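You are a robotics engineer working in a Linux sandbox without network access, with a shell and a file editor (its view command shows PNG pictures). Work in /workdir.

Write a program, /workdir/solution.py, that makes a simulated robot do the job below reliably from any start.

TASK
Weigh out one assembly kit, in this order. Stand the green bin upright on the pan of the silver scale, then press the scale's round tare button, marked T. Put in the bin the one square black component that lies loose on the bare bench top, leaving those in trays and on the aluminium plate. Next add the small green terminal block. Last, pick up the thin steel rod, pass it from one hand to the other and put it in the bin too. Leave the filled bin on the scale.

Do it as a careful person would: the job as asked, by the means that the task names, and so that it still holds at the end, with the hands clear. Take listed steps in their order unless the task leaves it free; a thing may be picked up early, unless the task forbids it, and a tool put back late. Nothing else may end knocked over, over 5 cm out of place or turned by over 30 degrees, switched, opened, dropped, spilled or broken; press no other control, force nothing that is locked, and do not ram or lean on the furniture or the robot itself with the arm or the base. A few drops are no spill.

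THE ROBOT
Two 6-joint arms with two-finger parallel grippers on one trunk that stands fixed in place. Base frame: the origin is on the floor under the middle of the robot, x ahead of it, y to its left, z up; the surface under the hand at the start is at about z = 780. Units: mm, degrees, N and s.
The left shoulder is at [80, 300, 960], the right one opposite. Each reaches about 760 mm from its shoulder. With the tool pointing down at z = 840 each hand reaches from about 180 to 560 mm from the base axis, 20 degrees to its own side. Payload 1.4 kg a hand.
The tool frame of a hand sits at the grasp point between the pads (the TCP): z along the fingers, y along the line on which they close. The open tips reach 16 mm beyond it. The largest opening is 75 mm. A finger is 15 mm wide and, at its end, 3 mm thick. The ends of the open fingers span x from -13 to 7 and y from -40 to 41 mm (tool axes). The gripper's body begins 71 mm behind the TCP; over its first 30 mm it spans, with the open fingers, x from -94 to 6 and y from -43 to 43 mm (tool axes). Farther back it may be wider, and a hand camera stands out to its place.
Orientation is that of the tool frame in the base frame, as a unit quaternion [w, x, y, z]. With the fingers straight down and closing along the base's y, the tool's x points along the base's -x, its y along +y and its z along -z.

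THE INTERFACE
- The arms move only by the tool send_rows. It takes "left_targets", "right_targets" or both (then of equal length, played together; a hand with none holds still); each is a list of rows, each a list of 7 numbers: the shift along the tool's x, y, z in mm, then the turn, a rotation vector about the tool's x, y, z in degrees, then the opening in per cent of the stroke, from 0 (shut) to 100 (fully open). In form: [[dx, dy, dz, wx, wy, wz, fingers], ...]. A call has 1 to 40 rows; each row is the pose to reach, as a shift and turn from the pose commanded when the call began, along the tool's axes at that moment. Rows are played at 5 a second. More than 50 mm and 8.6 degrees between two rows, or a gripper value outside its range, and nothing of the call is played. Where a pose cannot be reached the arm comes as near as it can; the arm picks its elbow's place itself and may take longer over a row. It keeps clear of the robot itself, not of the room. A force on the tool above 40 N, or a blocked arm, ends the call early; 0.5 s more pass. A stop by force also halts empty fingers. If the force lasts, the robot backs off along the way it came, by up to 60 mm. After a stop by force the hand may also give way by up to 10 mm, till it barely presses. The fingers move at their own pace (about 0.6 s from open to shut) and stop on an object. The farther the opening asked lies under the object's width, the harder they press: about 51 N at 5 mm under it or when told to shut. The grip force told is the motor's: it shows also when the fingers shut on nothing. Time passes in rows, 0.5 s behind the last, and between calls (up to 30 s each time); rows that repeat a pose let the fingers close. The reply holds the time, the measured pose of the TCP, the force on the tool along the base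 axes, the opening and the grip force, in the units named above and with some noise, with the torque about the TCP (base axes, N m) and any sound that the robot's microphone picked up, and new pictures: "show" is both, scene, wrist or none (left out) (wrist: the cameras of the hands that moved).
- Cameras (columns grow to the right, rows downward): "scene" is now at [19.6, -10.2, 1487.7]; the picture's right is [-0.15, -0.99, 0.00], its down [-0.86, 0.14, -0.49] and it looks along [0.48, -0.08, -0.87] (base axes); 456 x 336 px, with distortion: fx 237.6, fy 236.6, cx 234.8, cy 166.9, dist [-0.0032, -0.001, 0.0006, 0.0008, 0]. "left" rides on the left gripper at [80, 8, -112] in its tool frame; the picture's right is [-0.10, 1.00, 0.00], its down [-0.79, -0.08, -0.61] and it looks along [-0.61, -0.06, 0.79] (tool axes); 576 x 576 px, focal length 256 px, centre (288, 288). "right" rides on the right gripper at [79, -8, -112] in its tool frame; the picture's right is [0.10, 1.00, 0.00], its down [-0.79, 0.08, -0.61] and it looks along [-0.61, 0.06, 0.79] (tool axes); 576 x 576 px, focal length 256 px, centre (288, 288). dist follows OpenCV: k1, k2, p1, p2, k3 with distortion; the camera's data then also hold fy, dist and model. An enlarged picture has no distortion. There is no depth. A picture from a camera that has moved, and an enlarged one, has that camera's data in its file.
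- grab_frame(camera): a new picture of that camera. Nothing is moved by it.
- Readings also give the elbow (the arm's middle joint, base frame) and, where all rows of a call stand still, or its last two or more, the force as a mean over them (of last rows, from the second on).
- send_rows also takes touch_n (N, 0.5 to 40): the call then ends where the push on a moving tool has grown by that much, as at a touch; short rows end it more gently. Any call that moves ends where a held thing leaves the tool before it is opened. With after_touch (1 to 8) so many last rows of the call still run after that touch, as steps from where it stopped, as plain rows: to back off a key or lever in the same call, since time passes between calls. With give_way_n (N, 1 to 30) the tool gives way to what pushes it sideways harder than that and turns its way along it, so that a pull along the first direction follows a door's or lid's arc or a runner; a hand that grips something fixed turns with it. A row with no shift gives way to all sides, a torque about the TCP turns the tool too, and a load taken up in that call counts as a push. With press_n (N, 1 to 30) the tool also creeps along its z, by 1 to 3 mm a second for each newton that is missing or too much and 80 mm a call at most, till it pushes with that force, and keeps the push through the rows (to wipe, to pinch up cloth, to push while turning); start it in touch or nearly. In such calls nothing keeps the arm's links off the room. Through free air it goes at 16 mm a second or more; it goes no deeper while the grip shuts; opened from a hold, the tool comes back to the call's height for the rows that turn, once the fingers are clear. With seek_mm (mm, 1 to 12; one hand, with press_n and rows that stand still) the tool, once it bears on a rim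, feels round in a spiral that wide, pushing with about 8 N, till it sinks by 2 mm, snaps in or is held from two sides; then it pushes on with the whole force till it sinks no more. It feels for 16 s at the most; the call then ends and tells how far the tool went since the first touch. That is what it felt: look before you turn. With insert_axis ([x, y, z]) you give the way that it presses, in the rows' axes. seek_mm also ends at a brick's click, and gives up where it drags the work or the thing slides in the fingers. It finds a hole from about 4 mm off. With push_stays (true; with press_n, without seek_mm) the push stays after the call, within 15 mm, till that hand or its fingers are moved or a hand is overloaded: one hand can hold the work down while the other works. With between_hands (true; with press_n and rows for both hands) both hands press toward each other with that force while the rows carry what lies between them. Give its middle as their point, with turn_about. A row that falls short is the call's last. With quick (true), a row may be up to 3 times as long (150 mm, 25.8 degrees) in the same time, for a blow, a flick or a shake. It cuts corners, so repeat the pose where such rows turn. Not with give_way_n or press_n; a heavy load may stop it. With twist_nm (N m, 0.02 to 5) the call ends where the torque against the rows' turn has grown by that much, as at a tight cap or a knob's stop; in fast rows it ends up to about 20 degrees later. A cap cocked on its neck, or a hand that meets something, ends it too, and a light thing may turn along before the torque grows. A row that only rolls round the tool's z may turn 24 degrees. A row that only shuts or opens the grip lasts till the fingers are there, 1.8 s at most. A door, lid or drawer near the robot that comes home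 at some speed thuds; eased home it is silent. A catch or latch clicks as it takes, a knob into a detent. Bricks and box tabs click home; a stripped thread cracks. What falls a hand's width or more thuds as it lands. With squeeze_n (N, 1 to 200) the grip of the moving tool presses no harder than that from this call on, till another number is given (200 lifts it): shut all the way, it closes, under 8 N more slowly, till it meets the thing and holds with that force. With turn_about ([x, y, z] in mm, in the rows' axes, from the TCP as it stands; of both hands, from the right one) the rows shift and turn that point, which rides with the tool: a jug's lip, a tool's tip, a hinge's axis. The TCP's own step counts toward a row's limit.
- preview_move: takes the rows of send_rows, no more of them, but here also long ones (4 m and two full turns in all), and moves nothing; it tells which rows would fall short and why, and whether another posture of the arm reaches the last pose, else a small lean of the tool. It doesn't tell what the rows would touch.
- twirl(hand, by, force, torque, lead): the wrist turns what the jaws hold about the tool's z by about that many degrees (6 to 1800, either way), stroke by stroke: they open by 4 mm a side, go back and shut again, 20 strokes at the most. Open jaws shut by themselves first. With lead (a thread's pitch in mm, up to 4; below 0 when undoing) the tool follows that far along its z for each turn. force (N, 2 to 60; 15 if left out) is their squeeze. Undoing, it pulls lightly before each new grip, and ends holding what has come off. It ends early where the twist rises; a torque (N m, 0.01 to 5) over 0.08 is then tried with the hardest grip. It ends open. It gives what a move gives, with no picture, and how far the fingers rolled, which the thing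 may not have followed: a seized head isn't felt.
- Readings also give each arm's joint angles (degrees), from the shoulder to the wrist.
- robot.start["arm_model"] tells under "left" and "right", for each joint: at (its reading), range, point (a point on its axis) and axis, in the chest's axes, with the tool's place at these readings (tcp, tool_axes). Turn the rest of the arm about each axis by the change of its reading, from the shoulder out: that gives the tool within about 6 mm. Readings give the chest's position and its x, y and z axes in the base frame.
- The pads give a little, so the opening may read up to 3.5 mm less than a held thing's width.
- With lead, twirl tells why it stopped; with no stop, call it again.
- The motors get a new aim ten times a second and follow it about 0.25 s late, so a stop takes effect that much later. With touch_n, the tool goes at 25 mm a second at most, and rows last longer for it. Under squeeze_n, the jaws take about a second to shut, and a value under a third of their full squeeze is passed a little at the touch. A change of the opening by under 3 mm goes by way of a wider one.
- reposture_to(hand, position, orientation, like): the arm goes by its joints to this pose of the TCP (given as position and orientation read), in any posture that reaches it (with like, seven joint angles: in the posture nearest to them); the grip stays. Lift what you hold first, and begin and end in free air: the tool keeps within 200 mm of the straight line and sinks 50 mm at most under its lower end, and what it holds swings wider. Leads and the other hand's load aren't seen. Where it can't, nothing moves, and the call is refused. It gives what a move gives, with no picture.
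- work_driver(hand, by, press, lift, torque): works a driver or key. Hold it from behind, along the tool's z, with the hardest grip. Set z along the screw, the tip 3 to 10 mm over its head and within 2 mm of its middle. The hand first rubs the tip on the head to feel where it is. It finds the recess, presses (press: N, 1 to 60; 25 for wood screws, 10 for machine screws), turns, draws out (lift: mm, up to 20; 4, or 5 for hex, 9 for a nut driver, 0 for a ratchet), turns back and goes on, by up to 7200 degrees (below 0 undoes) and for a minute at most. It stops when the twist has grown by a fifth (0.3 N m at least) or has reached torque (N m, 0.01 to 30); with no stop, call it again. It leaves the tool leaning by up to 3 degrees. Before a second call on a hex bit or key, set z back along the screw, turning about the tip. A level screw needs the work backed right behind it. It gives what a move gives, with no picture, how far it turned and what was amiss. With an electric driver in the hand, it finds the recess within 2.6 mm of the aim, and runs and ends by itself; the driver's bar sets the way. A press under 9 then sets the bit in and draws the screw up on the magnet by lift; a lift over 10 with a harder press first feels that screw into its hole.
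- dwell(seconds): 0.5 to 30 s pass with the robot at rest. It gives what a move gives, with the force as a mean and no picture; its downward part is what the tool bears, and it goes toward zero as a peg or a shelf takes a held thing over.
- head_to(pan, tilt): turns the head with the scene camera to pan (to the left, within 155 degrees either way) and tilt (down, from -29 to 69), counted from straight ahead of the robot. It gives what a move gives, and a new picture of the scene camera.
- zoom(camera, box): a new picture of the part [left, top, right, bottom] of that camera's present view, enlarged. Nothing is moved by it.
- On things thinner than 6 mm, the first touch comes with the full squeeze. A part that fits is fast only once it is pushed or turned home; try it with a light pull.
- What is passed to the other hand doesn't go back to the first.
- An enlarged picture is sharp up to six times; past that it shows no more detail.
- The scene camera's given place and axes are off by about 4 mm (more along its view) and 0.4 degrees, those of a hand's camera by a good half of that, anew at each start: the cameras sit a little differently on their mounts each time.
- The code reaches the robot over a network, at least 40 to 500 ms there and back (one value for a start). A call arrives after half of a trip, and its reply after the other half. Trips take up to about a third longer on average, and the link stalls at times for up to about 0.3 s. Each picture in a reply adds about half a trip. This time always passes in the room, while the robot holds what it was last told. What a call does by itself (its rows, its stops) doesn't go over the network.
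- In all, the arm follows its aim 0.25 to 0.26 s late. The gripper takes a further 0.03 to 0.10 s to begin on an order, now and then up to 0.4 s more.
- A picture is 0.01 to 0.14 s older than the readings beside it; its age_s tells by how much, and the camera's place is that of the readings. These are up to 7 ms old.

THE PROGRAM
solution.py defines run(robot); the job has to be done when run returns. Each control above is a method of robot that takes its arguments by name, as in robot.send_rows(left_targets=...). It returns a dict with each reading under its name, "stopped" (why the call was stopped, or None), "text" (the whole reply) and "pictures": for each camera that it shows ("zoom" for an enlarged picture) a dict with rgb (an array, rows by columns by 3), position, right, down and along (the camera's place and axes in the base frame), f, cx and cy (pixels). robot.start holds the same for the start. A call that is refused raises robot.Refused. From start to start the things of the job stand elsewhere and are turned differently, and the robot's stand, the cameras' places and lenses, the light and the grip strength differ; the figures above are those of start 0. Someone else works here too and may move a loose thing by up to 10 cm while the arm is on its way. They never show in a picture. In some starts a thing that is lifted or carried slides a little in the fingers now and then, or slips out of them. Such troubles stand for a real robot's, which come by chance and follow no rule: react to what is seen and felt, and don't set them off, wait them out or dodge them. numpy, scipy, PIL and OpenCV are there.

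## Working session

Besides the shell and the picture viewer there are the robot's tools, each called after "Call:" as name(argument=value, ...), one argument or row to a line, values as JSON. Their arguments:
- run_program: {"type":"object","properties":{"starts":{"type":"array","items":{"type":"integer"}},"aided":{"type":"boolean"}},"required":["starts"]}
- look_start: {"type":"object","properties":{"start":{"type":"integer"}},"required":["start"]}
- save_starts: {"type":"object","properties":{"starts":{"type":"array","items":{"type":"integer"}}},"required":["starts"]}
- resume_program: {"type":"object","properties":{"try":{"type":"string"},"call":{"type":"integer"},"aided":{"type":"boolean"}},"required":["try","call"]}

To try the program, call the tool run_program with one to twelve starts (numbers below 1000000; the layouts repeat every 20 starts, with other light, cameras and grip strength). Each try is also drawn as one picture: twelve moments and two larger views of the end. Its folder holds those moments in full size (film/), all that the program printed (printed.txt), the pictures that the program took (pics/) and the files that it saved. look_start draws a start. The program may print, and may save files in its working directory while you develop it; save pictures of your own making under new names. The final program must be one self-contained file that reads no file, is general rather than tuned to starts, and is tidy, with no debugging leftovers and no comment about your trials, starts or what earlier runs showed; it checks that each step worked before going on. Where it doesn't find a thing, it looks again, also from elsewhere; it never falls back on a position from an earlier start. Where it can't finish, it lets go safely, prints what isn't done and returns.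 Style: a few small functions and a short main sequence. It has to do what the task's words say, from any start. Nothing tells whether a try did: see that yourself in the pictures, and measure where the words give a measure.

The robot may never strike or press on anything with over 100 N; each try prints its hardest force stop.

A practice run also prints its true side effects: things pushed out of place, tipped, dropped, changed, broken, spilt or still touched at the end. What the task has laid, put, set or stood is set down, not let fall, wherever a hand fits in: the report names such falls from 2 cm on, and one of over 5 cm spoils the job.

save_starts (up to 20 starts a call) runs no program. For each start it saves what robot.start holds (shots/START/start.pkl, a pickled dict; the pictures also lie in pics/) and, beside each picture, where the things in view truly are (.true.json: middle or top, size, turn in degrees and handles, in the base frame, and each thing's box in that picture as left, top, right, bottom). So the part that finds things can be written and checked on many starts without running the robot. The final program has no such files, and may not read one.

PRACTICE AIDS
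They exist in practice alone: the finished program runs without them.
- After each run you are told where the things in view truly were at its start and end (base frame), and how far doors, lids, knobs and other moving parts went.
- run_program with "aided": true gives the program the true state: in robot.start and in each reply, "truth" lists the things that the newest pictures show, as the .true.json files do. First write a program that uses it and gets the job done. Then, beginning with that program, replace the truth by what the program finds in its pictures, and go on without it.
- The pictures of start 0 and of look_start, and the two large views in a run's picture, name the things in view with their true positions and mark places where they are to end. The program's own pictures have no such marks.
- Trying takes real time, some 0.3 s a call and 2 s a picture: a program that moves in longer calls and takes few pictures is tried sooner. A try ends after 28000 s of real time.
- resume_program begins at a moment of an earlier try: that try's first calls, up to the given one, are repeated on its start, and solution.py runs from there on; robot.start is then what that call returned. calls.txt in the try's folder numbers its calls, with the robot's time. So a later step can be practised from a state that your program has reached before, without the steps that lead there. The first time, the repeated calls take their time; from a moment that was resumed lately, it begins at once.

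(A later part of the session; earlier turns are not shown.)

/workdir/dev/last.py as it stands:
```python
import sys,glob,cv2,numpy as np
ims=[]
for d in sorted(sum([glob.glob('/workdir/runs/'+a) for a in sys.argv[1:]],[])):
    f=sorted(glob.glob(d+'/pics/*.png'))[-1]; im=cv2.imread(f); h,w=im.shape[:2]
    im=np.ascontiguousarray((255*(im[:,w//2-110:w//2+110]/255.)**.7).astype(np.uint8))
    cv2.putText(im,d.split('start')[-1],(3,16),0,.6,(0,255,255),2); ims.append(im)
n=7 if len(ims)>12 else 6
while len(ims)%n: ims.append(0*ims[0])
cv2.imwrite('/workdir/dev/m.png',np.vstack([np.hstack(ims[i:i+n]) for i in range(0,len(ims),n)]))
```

Call:
run_program(
  starts=[502,503,505,507,509,510,512,513,516,517,528,534],
)

```text
start 502: the program ran to its end; ended at 353 s after 354 calls; force stops 0; side effects: none; picture: runs/021_start502/film.png
truly, at the start (base frame, mm): good bin middle [500.0, 250.0, 810.0], turned -90.0 degrees; parts scale pan top [538.0, 50.0, 798.0], turned -90.0 degrees; parts scale tare button middle [434.0, -5.0, 799.0], slid to -0.0 (shut 0.0, open 2.0); finished component middle [360.0, 210.0, 783.0], turned -90.0 degrees; terminal block middle [570.0, -110.0, 787.0], turned -90.0 degrees; steel rod middle [410.0, -120.0, 783.0], turned -90.0 degrees; batch card middle [585.0, -235.0, 780.0], turned -87.0 degrees; finished component middle [708.0, -375.0, 807.0], turned -89.0 degrees; upper front blister tray middle [687.0, -441.0, 805.0], turned -90.0 degrees; blister tray middle [687.0, -441.0, 788.0], turned -90.0 degrees; finished component middle [751.0, -375.0, 807.0], turned -90.0 degrees; finished component middle [751.0, -408.0, 807.0], turned -89.0 degrees; finished component middle [751.0, -408.0, 790.0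], turned -92.0 degrees; parts scale middle [520.0, 50.0, 789.0], turned -90.0 degrees; hex key middle [575.0, -640.0, 782.0], turned -75.0 degrees; finished component middle [794.0, -374.0, 807.0], turned -90.0 degrees
truly, at the end (base frame, mm): good bin middle [544.0, 48.0, 828.0], turned -90.0 degrees; parts scale pan top [538.0, 50.0, 798.0], turned -90.0 degrees; parts scale tare button middle [434.0, -5.0, 799.0], slid to -0.0 (shut 0.0, open 2.0); finished component middle [489.0, 26.0, 805.0], turned -95.0 degrees; terminal block middle [586.0, 70.0, 809.0], turned -29.0 degrees; steel rod middle [544.0, 49.0, 805.0], turned -123.0 degrees; batch card middle [585.0, -235.0, 780.0], turned -87.0 degrees; hex key middle [575.0, -640.0, 782.0], turned -75.0 degrees; finished component middle [665.0, -441.0, 790.0], turned -89.0 degrees
truly, parts that move: parts scale tare button slides from 0 (shut) to 2 (open) mm: -0 at the start, -0 to 2 on the way, -0 at the end; first near bristle tuft turns from 0 (shut) to 50 (open) degrees: 0 at the start, 0 to 0 on the way, 0 at the end; first left bristle tuft turns from 0 (shut) to 50 (open) degrees: 0 at the start, 0 to 0 on the way, 0 at the end; first near bristle tips slides from 0 (shut) to 28 (open) mm: -0 at the start, -0 to -0 on the way, -0 at the end; first left bristle tips slides from 0 (shut) to 28 (open) mm: -0 at the start, -0 to -0 on the way, -0 at the end; second near bristle tuft turns from 0 (shut) to 50 (open) degrees: -0 at the start, -0 to -0 on the way, -0 at the end; second near bristle tips slides from 0 (shut) to 28 (open) mm: -0 at the start, -0 to -0 on the way, -0 at the end
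The kit is weighed out.

start 503: the program ran to its end; ended at 448 s after 342 calls; force stops 0; side effects: none; picture: runs/021_start503/film.png
truly, at the start (base frame, mm): good bin middle [450.0, 250.0, 810.0], turned -90.0 degrees; parts scale pan top [488.0, 50.0, 798.0], turned -90.0 degrees; parts scale tare button middle [384.0, -5.0, 799.0], slid to -0.0 (shut 0.0, open 2.0); finished component middle [310.0, 210.0, 783.0], turned -90.0 degrees; terminal block middle [520.0, -110.0, 787.0], turned -90.0 degrees; steel rod middle [360.0, -120.0, 783.0], turned -90.0 degrees; batch card middle [535.0, -235.0, 780.0], turned -87.0 degrees; finished component middle [658.0, -375.0, 807.0], turned -89.0 degrees; upper front blister tray middle [637.0, -441.0, 805.0], turned -90.0 degrees; blister tray middle [637.0, -441.0, 788.0], turned -90.0 degrees; finished component middle [701.0, -375.0, 807.0], turned -90.0 degrees; finished component middle [701.0, -408.0, 807.0], turned -89.0 degrees; finished component middle [701.0, -408.0, 790.0], turned -92.0 degrees; finished component middle [744.0, -374.0, 807.0], turned -90.0 degrees; parts scale middle [470.0, 50.0, 789.0], turned -90.0 degrees; finished component middle [744.0, -407.0, 807.0], turned -89.0 degrees
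truly, at the end (base frame, mm): good bin middle [493.0, 57.0, 828.0], turned -91.0 degrees; parts scale pan top [488.0, 50.0, 798.0], turned -90.0 degrees; parts scale tare button middle [384.0, -5.0, 799.0], slid to -0.0 (shut 0.0, open 2.0); finished component middle [454.0, 61.0, 805.0], turned -90.0 degrees; terminal block middle [537.0, 80.0, 809.0], turned -37.0 degrees; steel rod middle [495.0, 62.0, 805.0], turned -121.0 degrees; hex key middle [525.0, -640.0, 782.0], turned -75.0 degrees; batch card middle [535.0, -235.0, 780.0], turned -87.0 degrees; finished component middle [615.0, -441.0, 790.0], turned -89.0 degrees; upper front blister tray middle [637.0, -441.0, 805.0], turned -90.0 degrees; blister tray middle [637.0, -441.0, 788.0], turned -90.0 degrees; finished component middle [658.0, -441.0, 807.0], turned -88.0 degrees; reject bin middle [660.0, 440.0, 810.0], turned -90.0 degrees; finished component middle [658.0, -375.0, 807.0], turned -89.0 degrees
truly, parts that move: parts scale tare button slides from 0 (shut) to 2 (open) mm: -0 at the start, -0 to 2 on the way, -0 at the end; second near bristle tuft turns from 0 (shut) to 50 (open) degrees: -0 at the start, -0 to -0 on the way, -0 at the end; second near bristle tips slides from 0 (shut) to 28 (open) mm: -0 at the start, -0 to -0 on the way, -0 at the end; first near bristle tuft turns from 0 (shut) to 50 (open) degrees: 0 at the start, 0 to 0 on the way, 0 at the end; first left bristle tuft turns from 0 (shut) to 50 (open) degrees: 0 at the start, 0 to 0 on the way, 0 at the end; first near bristle tips slides from 0 (shut) to 28 (open) mm: -0 at the start, -0 to -0 on the way, -0 at the end; first left bristle tips slides from 0 (shut) to 28 (open) mm: -0 at the start, -0 to -0 on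 the way, -0 at the end
The kit is weighed out.

start 505: the program ran to its end; ended at 272 s after 271 calls; force stops 0; side effects: none; picture: runs/021_start505/film.png
truly, at the start (base frame, mm): good bin middle [350.0, 100.0, 810.0], turned -90.0 degrees; parts scale pan top [388.0, -100.0, 798.0], turned -90.0 degrees; parts scale tare button middle [284.0, -155.0, 799.0], slid to -0.0 (shut 0.0, open 2.0); finished component middle [210.0, 60.0, 783.0], turned -90.0 degrees; terminal block middle [420.0, -260.0, 787.0], turned -90.0 degrees; steel rod middle [260.0, -270.0, 783.0], turned -90.0 degrees; parts scale middle [370.0, -100.0, 789.0], turned -90.0 degrees; reject bin middle [560.0, 290.0, 810.0], turned -90.0 degrees; batch card middle [435.0, -385.0, 780.0], turned -87.0 degrees; first left bristle tips middle [683.0, -331.0, 928.0], slid to -0.0 (shut 0.0, open 28.0); first near bristle tuft middle [664.0, -356.0, 895.0], turned to 0.0 degrees (shut 0.0, open 50.0)
truly, at the end (base frame, mm): good bin middle [396.0, -102.0, 828.0], turned -90.0 degrees; parts scale pan top [388.0, -100.0, 798.0], turned -90.0 degrees; parts scale tare button middle [284.0, -155.0, 799.0], slid to -0.0 (shut 0.0, open 2.0); finished component middle [363.0, -108.0, 805.0], turned -90.0 degrees; terminal block middle [425.0, -97.0, 809.0], turned -90.0 degrees; steel rod middle [398.0, -103.0, 805.0], turned -123.0 degrees; batch card middle [435.0, -385.0, 780.0], turned -87.0 degrees; finished component middle [558.0, -525.0, 807.0], turned -89.0 degrees; finished component middle [515.0, -591.0, 790.0], turned -89.0 degrees; upper front blister tray middle [536.0, -591.0, 805.0], turned -90.0 degrees; blister tray middle [536.0, -591.0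, 788.0], turned -90.0 degrees; reject bin middle [560.0, 290.0, 810.0], turned -90.0 degrees; finished component middle [558.0, -591.0, 807.0], turned -88.0 degrees; finished component middle [601.0, -525.0, 807.0], turned -90.0 degrees; parts scale middle [370.0, -100.0, 789.0], turned -90.0 degrees; finished component middle [601.0, -558.0, 807.0], turned -89.0 degrees
truly, parts that move: parts scale tare button slides from 0 (shut) to 2 (open) mm: -0 at the start, -0 to 2 on the way, -0 at the end; first left bristle tips slides from 0 (shut) to 28 (open) mm: -0 at the start, -0 to -0 on the way, -0 at the end; first near bristle tuft turns from 0 (shut) to 50 (open) degrees: 0 at the start, 0 to 0 on the way, 0 at the end; first near bristle tips slides from 0 (shut) to 28 (open) mm: -0 at the start, -0 to -0 on the way, -0 at the end; first left bristle tuft turns from 0 (shut) to 50 (open) degrees: 0 at the start, 0 to 0 on the way, 0 at the end; second near bristle tips slides from 0 (shut) to 28 (open) mm: -0 at the start, -0 to -0 on the way, -0 at the end; second near bristle tuft turns from 0 (shut) to 50 (open) degrees: -0 at the start, -0 to -0 on the way, -0 at the end
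The kit is weighed out.

start 507: the program ran to its end; ended at 240 s after 271 calls; force stops 0; side effects: none; picture: runs/021_start507/film.png
truly, at the start (base frame, mm): good bin middle [500.0, 150.0, 810.0], turned -90.0 degrees; parts scale pan top [538.0, -50.0, 798.0], turned -90.0 degrees; parts scale tare button middle [434.0, -105.0, 799.0], slid to -0.0 (shut 0.0, open 2.0); finished component middle [360.0, 110.0, 783.0], turned -90.0 degrees; terminal block middle [570.0, -210.0, 787.0], turned -90.0 degrees; steel rod middle [410.0, -220.0, 783.0], turned -90.0 degrees; parts scale middle [520.0, -50.0, 789.0], turned -90.0 degrees; batch card middle [585.0, -335.0, 780.0], turned -87.0 degrees
truly, at the end (base frame, mm): good bin middle [545.0, -46.0, 828.0], turned -92.0 degrees; parts scale pan top [538.0, -50.0, 798.0], turned -90.0 degrees; parts scale tare button middle [434.0, -105.0, 799.0], slid to -0.0 (shut 0.0, open 2.0); finished component middle [515.0, -62.0, 805.0], turned -89.0 degrees; terminal block middle [582.0, -37.0, 809.0], turned -32.0 degrees; steel rod middle [548.0, -41.0, 805.0], turned 60.0 degrees; batch card middle [585.0, -335.0, 780.0], turned -87.0 degrees
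truly, parts that move: parts scale tare button slides from 0 (shut) to 2 (open) mm: -0 at the start, -0 to 2 on the way, -0 at the end; first near bristle tips slides from 0 (shut) to 28 (open) mm: -0 at the start, -0 to -0 on the way, -0 at the end; first near bristle tuft turns from 0 (shut) to 50 (open) degrees: 0 at the start, 0 to 0 on the way, 0 at the end; first left bristle tips slides from 0 (shut) to 28 (open) mm: -0 at the start, -0 to -0 on the way, -0 at the end; first left bristle tuft turns from 0 (shut) to 50 (open) degrees: 0 at the start, 0 to 0 on the way, 0 at the end; second near bristle tips slides from 0 (shut) to 28 (open) mm: -0 at the start, -0 to -0 on the way, -0 at the end; second near bristle tuft turns from 0 (shut) to 50 (open) degrees: -0 at the start, -0 to -0 on the way, -0 at the end
The kit is weighed out.

start 509: the program ran to its end; ended at 316 s after 278 calls; force stops 0; side effects: none; picture: runs/021_start509/film.png
truly, at the start (base frame, mm): good bin middle [400.0, 200.0, 810.0], turned -90.0 degrees; parts scale pan top [438.0, 0.0, 798.0], turned -90.0 degrees; parts scale tare button middle [334.0, -55.0, 799.0], slid to -0.0 (shut 0.0, open 2.0); finished component middle [260.0, 160.0, 783.0], turned -90.0 degrees; terminal block middle [470.0, -160.0, 787.0], turned -90.0 degrees; steel rod middle [310.0, -170.0, 783.0], turned -90.0 degrees; parts scale middle [420.0, 0.0, 789.0], turned -90.0 degrees; batch card middle [485.0, -285.0, 780.0], turned -87.0 degrees
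truly, at the end (base frame, mm): good bin middle [445.0, 3.0, 828.0], turned -90.0 degrees; parts scale pan top [438.0, 0.0, 798.0], turned -90.0 degrees; parts scale tare button middle [334.0, -55.0, 799.0], slid to -0.0 (shut 0.0, open 2.0); finished component middle [413.0, 4.0, 805.0], turned -88.0 degrees; terminal block middle [476.0, 1.0, 809.0], turned -83.0 degrees; steel rod middle [442.0, 5.0, 814.0], turned 9.0 degrees; batch card middle [485.0, -285.0, 780.0], turned -87.0 degrees; finished component middle [565.0, -491.0, 790.0], turned -89.0 degrees; upper front blister tray middle [586.0, -491.0, 805.0], turned -90.0 degrees; blister tray middle [586.0, -491.0, 788.0], turned -90.0 degrees; finished component middle [608.0, -425.0, 807.0], turned -89.0 degrees; finished component middle [608.0, -491.0, 807.0], turned -88.0 degrees; reject bin middle [610.0, 390.0, 810.0], turned -90.0 degrees; hex key middle [475.0, -690.0, 782.0], turned -75.0 degrees; finished component middle [651.0, -425.0, 807.0], turned -90.0 degrees; finished component middle [651.0, -458.0, 807.0], turned -89.0 degrees
truly, parts that move: parts scale tare button slides from 0 (shut) to 2 (open) mm: -0 at the start, -0 to 2 on the way, -0 at the end; first near bristle tips slides from 0 (shut) to 28 (open) mm: -0 at the start, -0 to -0 on the way, -0 at the end; first near bristle tuft turns from 0 (shut) to 50 (open) degrees: 0 at the start, 0 to 0 on the way, 0 at the end; first left bristle tuft turns from 0 (shut) to 50 (open) degrees: 0 at the start, 0 to 0 on the way, 0 at the end; first left bristle tips slides from 0 (shut) to 28 (open) mm: -0 at the start, -0 to -0 on the way, -0 at the end; second near bristle tips slides from 0 (shut) to 28 (open) mm: -0 at the start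, -0 to -0 on the way, -0 at the end; second near bristle tuft turns from 0 (shut) to 50 (open) degrees: -0 at the start, -0 to -0 on the way, -0 at the end
The kit is weighed out.

start 510: the program ran to its end; ended at 303 s after 263 calls; force stops 0; side effects: none; picture: runs/021_start510/film.png
truly, at the start (base frame, mm): good bin middle [450.0, 100.0, 810.0], turned -90.0 degrees; parts scale pan top [488.0, -100.0, 798.0], turned -90.0 degrees; parts scale tare button middle [384.0, -155.0, 799.0], slid to -0.0 (shut 0.0, open 2.0); finished component middle [310.0, 60.0, 783.0], turned -90.0 degrees; terminal block middle [520.0, -260.0, 787.0], turned -90.0 degrees; steel rod middle [360.0, -270.0, 783.0], turned -90.0 degrees; parts scale middle [470.0, -100.0, 789.0], turned -90.0 degrees; batch card middle [535.0, -385.0, 780.0], turned -87.0 degrees; reject bin middle [660.0, 290.0, 810.0], turned -90.0 degrees
truly, at the end (base frame, mm): good bin middle [493.0, -98.0, 828.0], turned -89.0 degrees; parts scale pan top [488.0, -100.0, 798.0], turned -90.0 degrees; parts scale tare button middle [384.0, -155.0, 799.0], slid to -0.0 (shut 0.0, open 2.0); finished component middle [467.0, -118.0, 805.0], turned -88.0 degrees; terminal block middle [521.0, -97.0, 809.0], turned -89.0 degrees; steel rod middle [496.0, -92.0, 816.0], turned -114.0 degrees; batch card middle [535.0, -385.0, 780.0], turned -87.0 degrees; finished component middle [615.0, -591.0, 790.0], turned -89.0 degrees; parts scale middle [470.0, -100.0, 789.0], turned -90.0 degrees; finished component middle [658.0, -525.0, 807.0], turned -89.0 degrees; upper front blister tray middle [636.0, -591.0, 805.0], turned -90.0 degrees
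truly, parts that move: parts scale tare button slides from 0 (shut) to 2 (open) mm: -0 at the start, -0 to 2 on the way, -0 at the end; first near bristle tuft turns from 0 (shut) to 50 (open) degrees: 0 at the start, 0 to 0 on the way, 0 at the end; first left bristle tuft turns from 0 (shut) to 50 (open) degrees: 0 at the start, 0 to 0 on the way, 0 at the end; first near bristle tips slides from 0 (shut) to 28 (open) mm: -0 at the start, -0 to -0 on the way, -0 at the end; first left bristle tips slides from 0 (shut) to 28 (open) mm: -0 at the start, -0 to -0 on the way, -0 at the end; second near bristle tuft turns from 0 (shut) to 50 (open) degrees: -0 at the start, -0 to -0 on the way, -0 at the end; second near bristle tips slides from 0 (shut) to 28 (open) mm: -0 at the start, -0 to -0 on the way, -0 at the end
The kit is weighed out.

start 512: the program ran to its end; ended at 331 s after 341 calls; force stops 0; side effects: none; picture: runs/021_start512/film.png
truly, at the start (base frame, mm): good bin middle [450.0, 250.0, 810.0], turned -90.0 degrees; parts scale pan top [488.0, 50.0, 798.0], turned -90.0 degrees; parts scale tare button middle [384.0, -5.0, 799.0], slid to -0.0 (shut 0.0, open 2.0); finished component middle [310.0, 210.0, 783.0], turned -90.0 degrees; terminal block middle [520.0, -110.0, 787.0], turned -90.0 degrees; steel rod middle [360.0, -120.0, 783.0], turned -90.0 degrees; batch card middle [535.0, -235.0, 780.0], turned -87.0 degrees; finished component middle [658.0, -375.0, 807.0], turned -89.0 degrees; upper front blister tray middle [637.0, -441.0, 805.0], turned -90.0 degrees; blister tray middle [637.0, -441.0, 788.0], turned -90.0 degrees; finished component middle [701.0, -375.0, 807.0], turned -90.0 degrees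; finished component middle [701.0, -408.0, 807.0], turned -89.0 degrees; finished component middle [701.0, -408.0, 790.0], turned -92.0 degrees; parts scale middle [470.0, 50.0, 789.0], turned -90.0 degrees; finished component middle [744.0, -374.0, 807.0], turned -90.0 degrees; second near bristle tuft middle [764.0, -238.0, 895.0], turned to -0.0 degrees (shut 0.0, open 50.0)
truly, at the end (base frame, mm): good bin middle [488.0, 52.0, 828.0], turned -91.0 degrees; parts scale pan top [488.0, 50.0, 798.0], turned -90.0 degrees; parts scale tare button middle [384.0, -5.0, 799.0], slid to -0.0 (shut 0.0, open 2.0); finished component middle [447.0, 51.0, 805.0], turned -91.0 degrees; terminal block middle [529.0, 64.0, 809.0], turned -24.0 degrees; steel rod middle [488.0, 54.0, 805.0], turned -121.0 degrees; batch card middle [535.0, -235.0, 780.0], turned -87.0 degrees; hex key middle [525.0, -640.0, 782.0], turned -75.0 degrees; finished component middle [615.0, -441.0, 790.0], turned -89.0 degrees; upper front blister tray middle [637.0, -441.0, 805.0], turned -90.0 degrees; blister tray middle [637.0, -441.0, 788.0], turned -90.0 degrees; finished component middle [658.0, -441.0, 807.0], turned -88.0 degrees; finished component middle [658.0, -375.0, 807.0], turned -89.0 degrees; reject bin middle [660.0, 440.0, 810.0], turned -90.0 degrees
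truly, parts that move: parts scale tare button slides from 0 (shut) to 2 (open) mm: -0 at the start, -0 to 2 on the way, -0 at the end; second near bristle tuft turns from 0 (shut) to 50 (open) degrees: -0 at the start, -0 to -0 on the way, -0 at the end; second near bristle tips slides from 0 (shut) to 28 (open) mm: -0 at the start, -0 to -0 on the way, -0 at the end; first left bristle tuft turns from 0 (shut) to 50 (open) degrees: 0 at the start, 0 to 0 on the way, 0 at the end; first near bristle tuft turns from 0 (shut) to 50 (open) degrees: 0 at the start, 0 to 0 on the way, 0 at the end; first near bristle tips slides from 0 (shut) to 28 (open) mm: -0 at the start, -0 to -0 on the way, -0 at the end; first left bristle tips slides from 0 (shut) to 28 (open) mm: -0 at the start, -0 to -0 on the way, -0 at the end
Trying again: the left hand does not see its target where it was.
The kit is weighed out.

start 513: the program ran to its end; ended at 308 s after 257 calls; force stops 0; side effects: none; picture: runs/021_start513/film.png
truly, at the start (base frame, mm): good bin middle [450.0, 200.0, 810.0], turned -90.0 degrees; parts scale pan top [488.0, 0.0, 798.0], turned -90.0 degrees; parts scale tare button middle [384.0, -55.0, 799.0], slid to -0.0 (shut 0.0, open 2.0); finished component middle [310.0, 160.0, 783.0], turned -90.0 degrees; terminal block middle [520.0, -160.0, 787.0], turned -90.0 degrees; steel rod middle [360.0, -170.0, 783.0], turned -90.0 degrees; batch card middle [535.0, -285.0, 780.0], turned -87.0 degrees; upper front blister tray middle [637.0, -491.0, 805.0], turned -90.0 degrees; blister tray middle [637.0, -491.0, 788.0], turned -90.0 degrees; parts scale middle [470.0, 0.0, 789.0], turned -90.0 degrees; finished component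 middle [701.0, -425.0, 807.0], turned -90.0 degrees; second near bristle tuft middle [764.0, -288.0, 895.0], turned to -0.0 degrees (shut 0.0, open 50.0); second near bristle tips middle [764.0, -288.0, 927.0], slid to -0.0 (shut 0.0, open 28.0); first near bristle tuft middle [764.0, -256.0, 895.0], turned to 0.0 degrees (shut 0.0, open 50.0); first near bristle tips middle [764.0, -256.0, 927.0], slid to -0.0 (shut 0.0, open 28.0); finished component middle [744.0, -424.0, 807.0], turned -90.0 degrees
truly, at the end (base frame, mm): good bin middle [494.0, 0.0, 828.0], turned -91.0 degrees; parts scale pan top [488.0, 0.0, 798.0], turned -90.0 degrees; parts scale tare button middle [384.0, -55.0, 799.0], slid to -0.0 (shut 0.0, open 2.0); finished component middle [459.0, 2.0, 805.0], turned -92.0 degrees; terminal block middle [535.0, 8.0, 809.0], turned -74.0 degrees; steel rod middle [498.0, 2.0, 805.0], turned 59.0 degrees; batch card middle [535.0, -285.0, 780.0], turned -87.0 degrees; finished component middle [615.0, -491.0, 790.0], turned -89.0 degrees; upper front blister tray middle [637.0, -491.0, 805.0], turned -90.0 degrees; hex key middle [525.0, -690.0, 782.0], turned -75.0 degrees; blister tray middle [637.0, -491.0, 788.0], turned -90.0 degrees; finished component middle [658.0, -425.0, 807.0], turned -89.0 degrees; finished component middle [658.0, -491.0, 807.0], turned -88.0 degrees; reject bin middle [660.0, 390.0, 810.0], turned -90.0 degrees
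truly, parts that move: parts scale tare button slides from 0 (shut) to 2 (open) mm: -0 at the start, -0 to 2 on the way, -0 at the end; second near bristle tuft turns from 0 (shut) to 50 (open) degrees: -0 at the start, -0 to -0 on the way, -0 at the end; second near bristle tips slides from 0 (shut) to 28 (open) mm: -0 at the start, -0 to -0 on the way, -0 at the end; first near bristle tuft turns from 0 (shut) to 50 (open) degrees: 0 at the start, 0 to 0 on the way, 0 at the end; first near bristle tips slides from 0 (shut) to 28 (open) mm: -0 at the start, -0 to -0 on the way, -0 at the end; first left bristle tuft turns from 0 (shut) to 50 (open) degrees: 0 at the start, 0 to 0 on the way, 0 at the end; first left bristle tips slides from 0 (shut) to 28 (open) mm: -0 at the start, -0 to -0 on the way, -0 at the end
The kit is weighed out.

start 516: the program ran to its end; ended at 236 s after 262 calls; force stops 0; side effects: none; picture: runs/021_start516/film.png
truly, at the start (base frame, mm): good bin middle [500.0, 300.0, 810.0], turned -90.0 degrees; parts scale pan top [538.0, 100.0, 798.0], turned -90.0 degrees; parts scale tare button middle [434.0, 45.0, 799.0], slid to -0.0 (shut 0.0, open 2.0); finished component middle [360.0, 260.0, 783.0], turned -90.0 degrees; terminal block middle [570.0, -60.0, 787.0], turned -90.0 degrees; steel rod middle [410.0, -70.0, 783.0], turned -90.0 degrees; batch card middle [585.0, -185.0, 780.0], turned -87.0 degrees; finished component middle [665.0, -391.0, 790.0], turned -89.0 degrees; upper front blister tray middle [687.0, -391.0, 805.0], turned -90.0 degrees; blister tray middle [687.0, -391.0, 788.0], turned -90.0 degrees; finished component middle [708.0, -325.0, 807.0], turned -89.0 degrees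; finished component middle [708.0, -391.0, 807.0], turned -88.0 degrees; hex key middle [575.0, -590.0, 782.0], turned -75.0 degrees; finished component middle [751.0, -325.0, 807.0], turned -90.0 degrees; finished component middle [751.0, -358.0, 807.0], turned -89.0 degrees; finished component middle [794.0, -324.0, 807.0], turned -90.0 degrees
truly, at the end (base frame, mm): good bin middle [545.0, 102.0, 828.0], turned -89.0 degrees; parts scale pan top [538.0, 100.0, 798.0], turned -90.0 degrees; parts scale tare button middle [434.0, 45.0, 799.0], slid to -0.0 (shut 0.0, open 2.0); finished component middle [503.0, 99.0, 805.0], turned -100.0 degrees; terminal block middle [570.0, 114.0, 809.0], turned -88.0 degrees; steel rod middle [542.0, 102.0, 805.0], turned 60.0 degrees; hex key middle [575.0, -590.0, 782.0], turned -75.0 degrees
truly, parts that move: parts scale tare button slides from 0 (shut) to 2 (open) mm: -0 at the start, -0 to 1.7 on the way, -0 at the end; first near bristle tuft turns from 0 (shut) to 50 (open) degrees: 0 at the start, 0 to 0 on the way, 0 at the end; first near bristle tips slides from 0 (shut) to 28 (open) mm: -0 at the start, -0 to -0 on the way, -0 at the end; first left bristle tuft turns from 0 (shut) to 50 (open) degrees: 0 at the start, 0 to 0 on the way, 0 at the end; first left bristle tips slides from 0 (shut) to 28 (open) mm: -0 at the start, -0 to -0 on the way, -0 at the end; second near bristle tips slides from 0 (shut) to 28 (open) mm: -0 at the start, -0 to -0 on the way, -0 at the end; second near bristle tuft turns from 0 (shut) to 50 (open) degrees: -0 at the start, -0 to -0 on the way, -0 at the end
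The kit is weighed out.

start 517: the program ran to its end; ended at 278 s after 264 calls; force stops 0; side effects: none; picture: runs/021_start517/film.png
truly, at the start (base frame, mm): good bin middle [400.0, 150.0, 810.0], turned -90.0 degrees; parts scale pan top [438.0, -50.0, 798.0], turned -90.0 degrees; parts scale tare button middle [334.0, -105.0, 799.0], slid to -0.0 (shut 0.0, open 2.0); finished component middle [260.0, 110.0, 783.0], turned -90.0 degrees; terminal block middle [470.0, -210.0, 787.0], turned -90.0 degrees; steel rod middle [310.0, -220.0, 783.0], turned -90.0 degrees; parts scale middle [420.0, -50.0, 789.0], turned -90.0 degrees; reject bin middle [610.0, 340.0, 810.0], turned -90.0 degrees; batch card middle [485.0, -335.0, 780.0], turned -87.0 degrees
truly, at the end (base frame, mm): good bin middle [442.0, -43.0, 828.0], turned -90.0 degrees; parts scale pan top [438.0, -50.0, 798.0], turned -90.0 degrees; parts scale tare button middle [334.0, -105.0, 799.0], slid to -0.0 (shut 0.0, open 2.0); finished component middle [409.0, -44.0, 805.0], turned 1.0 degrees; terminal block middle [471.0, -53.0, 809.0], turned -85.0 degrees; steel rod middle [445.0, -44.0, 816.0], turned 21.0 degrees; batch card middle [485.0, -335.0, 780.0], turned -87.0 degrees; finished component middle [565.0, -541.0, 790.0], turned -89.0 degrees; upper front blister tray middle [586.0, -541.0, 805.0], turned -90.0 degrees; finished component middle [608.0, -475.0, 807.0], turned -89.0 degrees; blister tray middle [586.0, -541.0, 788.0], turned -90.0 degrees; reject bin middle [610.0, 340.0, 810.0], turned -90.0 degrees; finished component middle [608.0, -541.0, 807.0], turned -88.0 degrees; finished component middle [651.0, -475.0, 807.0], turned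 -90.0 degrees; finished component middle [651.0, -508.0, 807.0], turned -89.0 degrees; hex key middle [475.0, -740.0, 782.0], turned -75.0 degrees
truly, parts that move: parts scale tare button slides from 0 (shut) to 2 (open) mm: -0 at the start, -0 to 2 on the way, -0 at the end; first near bristle tuft turns from 0 (shut) to 50 (open) degrees: 0 at the start, 0 to 0 on the way, 0 at the end; first near bristle tips slides from 0 (shut) to 28 (open) mm: -0 at the start, -0 to -0 on the way, -0 at the end; first left bristle tuft turns from 0 (shut) to 50 (open) degrees: 0 at the start, 0 to 0 on the way, 0 at the end; first left bristle tips slides from 0 (shut) to 28 (open) mm: -0 at the start, -0 to -0 on the way, -0 at the end; second near bristle tips slides from 0 (shut) to 28 (open) mm: -0 at the start, -0 to -0 on the way, -0 at the end; second near bristle tuft turns from 0 (shut) to 50 (open) degrees: -0 at the start, -0 to -0 on the way, -0 at the end
The kit is weighed out.

start 528: the program ran to its end; ended at 310 s after 277 calls; force stops 0; side effects: none; picture: runs/021_start528/film.png
truly, at the start (base frame, mm): good bin middle [500.0, 200.0, 810.0], turned -90.0 degrees; parts scale pan top [538.0, 0.0, 798.0], turned -90.0 degrees; parts scale tare button middle [434.0, -55.0, 799.0], slid to -0.0 (shut 0.0, open 2.0); finished component middle [360.0, 160.0, 783.0], turned -90.0 degrees; terminal block middle [570.0, -160.0, 787.0], turned -90.0 degrees; steel rod middle [410.0, -170.0, 783.0], turned -90.0 degrees; parts scale middle [520.0, 0.0, 789.0], turned -90.0 degrees; batch card middle [585.0, -285.0, 780.0], turned -87.0 degrees
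truly, at the end (base frame, mm): good bin middle [542.0, -15.0, 828.0], turned -88.0 degrees; parts scale pan top [538.0, 0.0, 798.0], turned -90.0 degrees; parts scale tare button middle [434.0, -55.0, 799.0], slid to -0.0 (shut 0.0, open 2.0); finished component middle [519.0, -33.0, 805.0], turned -90.0 degrees; terminal block middle [576.0, -1.0, 809.0], turned -31.0 degrees; steel rod middle [542.0, -11.0, 805.0], turned 62.0 degrees; batch card middle [585.0, -285.0, 780.0], turned -87.0 degrees
truly, parts that move: parts scale tare button slides from 0 (shut) to 2 (open) mm: -0 at the start, -0 to 2 on the way, -0 at the end; first left bristle tuft turns from 0 (shut) to 50 (open) degrees: 0 at the start, 0 to 0 on the way, 0 at the end; first left bristle tips slides from 0 (shut) to 28 (open) mm: -0 at the start, -0 to -0 on the way, -0 at the end; first near bristle tips slides from 0 (shut) to 28 (open) mm: -0 at the start, -0 to -0 on the way, -0 at the end; first near bristle tuft turns from 0 (shut) to 50 (open) degrees: 0 at the start, 0 to 0 on the way, 0 at the end; second near bristle tips slides from 0 (shut) to 28 (open) mm: -0 at the start, -0 to -0 on the way, -0 at the end; second near bristle tuft turns from 0 (shut) to 50 (open) degrees: -0 at the start, -0 to -0 on the way, -0 at the end
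The kit is weighed out.

start 534: the program ran to its end; ended at 255 s after 273 calls; force stops 0; side effects: none; picture: runs/021_start534/film.png
truly, at the start (base frame, mm): good bin middle [500.0, 150.0, 810.0], turned -90.0 degrees; parts scale pan top [538.0, -50.0, 798.0], turned -90.0 degrees; parts scale tare button middle [434.0, -105.0, 799.0], slid to -0.0 (shut 0.0, open 2.0); finished component middle [360.0, 110.0, 783.0], turned -90.0 degrees; terminal block middle [570.0, -210.0, 787.0], turned -90.0 degrees; steel rod middle [410.0, -220.0, 783.0], turned -90.0 degrees; parts scale middle [520.0, -50.0, 789.0], turned -90.0 degrees; batch card middle [585.0, -335.0, 780.0], turned -87.0 degrees
truly, at the end (base frame, mm): good bin middle [549.0, -56.0, 828.0], turned -90.0 degrees; parts scale pan top [538.0, -50.0, 798.0], turned -90.0 degrees; parts scale tare button middle [434.0, -105.0, 799.0], slid to -0.0 (shut 0.0, open 2.0); finished component middle [524.0, -65.0, 805.0], turned -93.0 degrees; terminal block middle [585.0, -40.0, 809.0], turned -34.0 degrees; steel rod middle [553.0, -51.0, 805.0], turned -121.0 degrees; batch card middle [585.0, -335.0, 780.0], turned -87.0 degrees
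truly, parts that move: parts scale tare button slides from 0 (shut) to 2 (open) mm: -0 at the start, -0 to 2 on the way, -0 at the end; first near bristle tuft turns from 0 (shut) to 50 (open) degrees: 0 at the start, 0 to 0 on the way, 0 at the end; first near bristle tips slides from 0 (shut) to 28 (open) mm: -0 at the start, -0 to -0 on the way, -0 at the end; first left bristle tuft turns from 0 (shut) to 50 (open) degrees: 0 at the start, 0 to 0 on the way, 0 at the end; first left bristle tips slides from 0 (shut) to 28 (open) mm: -0 at the start, -0 to -0 on the way, -0 at the end; second near bristle tips slides from 0 (shut) to 28 (open) mm: -0 at the start, -0 to -0 on the way, -0 at the end; second near bristle tuft turns from 0 (shut) to 50 (open) degrees: -0 at the start, -0 to -0 on the way, -0 at the end
The kit is weighed out.
```

```bash
cd /workdir && cmp solution.py dev/final_v2.py && echo same && python3 dev/last.py '021_*' && ls runs | grep 021 && for s in 502 503 512; do echo == $s; cat runs/021_start$s/printed.txt; ls runs/021_start$s/pics | grep png | wc -l; done
```

```text
same
021_start502
021_start503
021_start505
021_start507
021_start509
021_start510
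021_start512
021_start513
021_start516
021_start517
021_start528
021_start534
== 502
The kit is weighed out.
100
== 503
The kit is weighed out.
96
== 512
Trying again: the left hand does not see its target where it was.
The kit is weighed out.
99
```

View /workdir/dev/m.png

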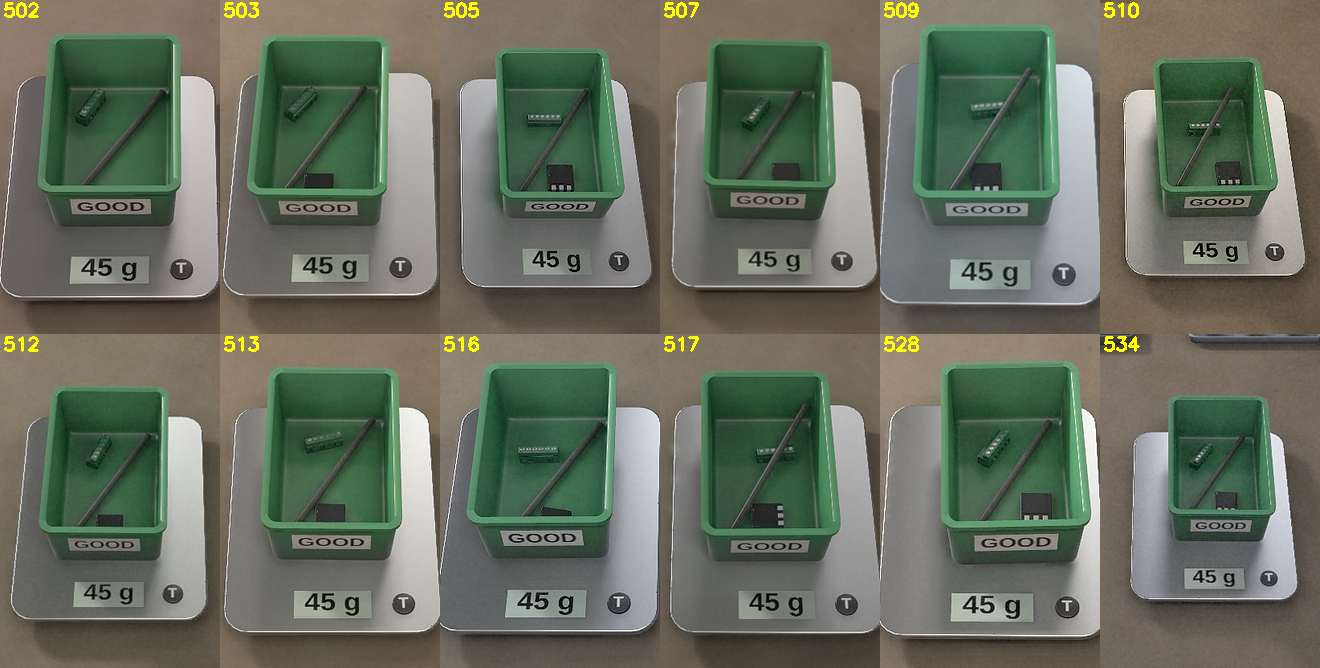

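```bash
cd /workdir && ls runs/021_start502 && for s in 505 502 503 512; do echo == $s; ls runs/021_start$s/pics | grep png | sed 's/.png//' | tr '\n' ' '; echo; done; cat dev/pp.py; sed -n '/^def run/,$p' solution.py
```

```text
calls.txt
film
film.png
pics
printed.txt
solution.py
== 505
000_left 000_right 000_scene 003_scene 004_zoom 005_zoom 006_zoom 007_zoom 008_zoom 009_zoom 014_left 016_left 046_zoom 047_zoom 048_zoom 049_zoom 050_zoom 051_zoom 052_zoom 053_zoom 058_right 074_zoom 075_zoom 076_zoom 077_zoom 078_zoom 079_zoom 080_zoom 081_zoom 082_zoom 083_zoom 084_zoom 085_zoom 086_zoom 091_left 103_left 113_left 115_left 137_zoom 138_zoom 139_zoom 140_zoom 141_zoom 142_zoom 143_zoom 144_zoom 145_zoom 146_zoom 147_zoom 148_zoom 153_right 155_right 166_right 173_right 176_right 178_right 180_right 202_zoom 203_zoom 204_zoom 205_zoom 206_zoom 207_zoom 208_zoom 209_zoom 210_zoom 211_zoom 212_zoom 213_zoom 218_right 230_right 243_right 255_left 256_zoom 257_zoom 259_left 260_zoom 261_zoom 278_left 281_left 301_zoom 302_zoom 303_zoom 304_zoom 305_zoom 
== 502
000_left 000_right 000_scene 006_scene 007_zoom 008_zoom 009_zoom 010_zoom 011_zoom 012_zoom 017_left 019_left 048_zoom 049_zoom 050_zoom 051_zoom 052_zoom 053_zoom 055_zoom 056_zoom 062_right 064_right 080_zoom 081_zoom 082_zoom 083_zoom 089_left 091_left 120_zoom 121_zoom 122_zoom 123_zoom 128_right 130_right 144_zoom 145_zoom 146_zoom 147_zoom 148_zoom 149_zoom 150_zoom 151_zoom 152_zoom 153_zoom 154_zoom 155_zoom 156_zoom 162_left 164_left 174_left 187_left 196_left 198_left 217_zoom 218_zoom 219_zoom 221_zoom 222_zoom 223_zoom 224_zoom 225_zoom 226_zoom 227_zoom 228_zoom 229_zoom 235_right 237_right 245_right 259_right 266_right 268_right 286_zoom 287_zoom 288_zoom 289_zoom 290_zoom 291_zoom 292_zoom 293_zoom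 294_zoom 295_zoom 296_zoom 297_zoom 301_right 303_right 314_right 328_right 342_left 343_zoom 344_zoom 346_left 347_zoom 348_zoom 366_left 368_left 389_zoom 390_zoom 391_zoom 392_zoom 393_zoom 
== 503
000_left 000_right 000_scene 006_scene 007_zoom 008_zoom 009_zoom 010_zoom 011_zoom 012_zoom 017_left 020_left 053_zoom 055_zoom 056_zoom 057_zoom 063_left 066_left 100_zoom 101_zoom 102_zoom 103_zoom 109_left 111_left 140_zoom 141_zoom 142_zoom 143_zoom 145_zoom 146_zoom 147_zoom 148_zoom 153_right 155_right 171_zoom 172_zoom 173_zoom 174_zoom 175_zoom 176_zoom 177_zoom 178_zoom 179_zoom 180_zoom 181_zoom 182_zoom 183_zoom 189_left 191_left 203_left 212_left 214_left 235_zoom 236_zoom 237_zoom 238_zoom 240_zoom 241_zoom 242_zoom 243_zoom 244_zoom 245_zoom 246_zoom 247_zoom 251_right 261_right 269_right 271_right 273_right 289_zoom 290_zoom 292_zoom 293_zoom 294_zoom 295_zoom 296_zoom 297_zoom 298_zoom 299_zoom 300_zoom 301_zoom 306_right 317_right 332_left 333_zoom 334_zoom 336_left 337_zoom 338_zoom 357_left 360_left 381_zoom 382_zoom 383_zoom 384_zoom 385_zoom 
== 512
000_left 000_right 000_scene 006_scene 007_zoom 008_zoom 009_zoom 010_zoom 011_zoom 012_zoom 017_left 019_left 049_zoom 050_zoom 051_zoom 052_zoom 058_left 061_left 067_zoom 068_zoom 069_zoom 070_zoom 076_left 078_left 108_zoom 109_zoom 110_zoom 111_zoom 112_zoom 113_zoom 114_zoom 116_zoom 121_right 123_right 137_zoom 138_zoom 139_zoom 140_zoom 141_zoom 142_zoom 143_zoom 144_zoom 145_zoom 146_zoom 147_zoom 149_zoom 150_zoom 156_left 158_left 170_left 178_left 180_left 204_zoom 205_zoom 206_zoom 207_zoom 208_zoom 209_zoom 210_zoom 211_zoom 212_zoom 213_zoom 214_zoom 215_zoom 221_right 223_right 230_right 245_right 253_right 255_right 273_zoom 274_zoom 275_zoom 276_zoom 277_zoom 278_zoom 279_zoom 280_zoom 281_zoom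 282_zoom 283_zoom 284_zoom 290_right 292_right 302_right 316_right 328_left 329_zoom 330_zoom 332_left 333_zoom 334_zoom 352_left 354_left 375_zoom 376_zoom 377_zoom 378_zoom 379_zoom 
import sys,glob,cv2,numpy as np
ims=[]
for a in sys.argv[2:]:
    r,i=a.split(':'); f=glob.glob('/workdir/runs/%s/pics/%03d_*.png'%(r.replace('/','_start'),int(i)))[0]; im=cv2.imread(f)
    if 'zoom' not in f: im=im[:400,88:488]
    elif im.shape[0]!=im.shape[1]: im=im[:,60:396]
    im=cv2.resize((255*(im/255.)**.7).astype(np.uint8),(300,300),interpolation=cv2.INTER_AREA)
    cv2.putText(im,a,(3,16),0,.6,(0,255,255),2); ims.append(im)
n=int(sys.argv[1])
while len(ims)%n: ims.append(0*ims[0])
cv2.imwrite('/workdir/dev/m.png',np.vstack([np.hstack(ims[i:i+n]) for i in range(0,len(ims),n)]))
def run(robot):
    cell = Cell(robot)
    steps = [("stand the bin on the scale", stand_bin, 11),
             ("tare the scale", tare),
             ("add the black component", add, COMPONENT),
             ("add the terminal block", add, BLOCK),
             ("pass the rod over and add it", add, ROD)]
    for number, (_, step, *args) in enumerate(steps):
        try:
            insist(step, cell, *args)
        except (Unfinished, robot.Refused) as why:
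            print(f"Stopped, as {why}. Not done: {'; '.join(step[0] for step in steps[number:])}.")
            return
    print("The kit is weighed out.")
```

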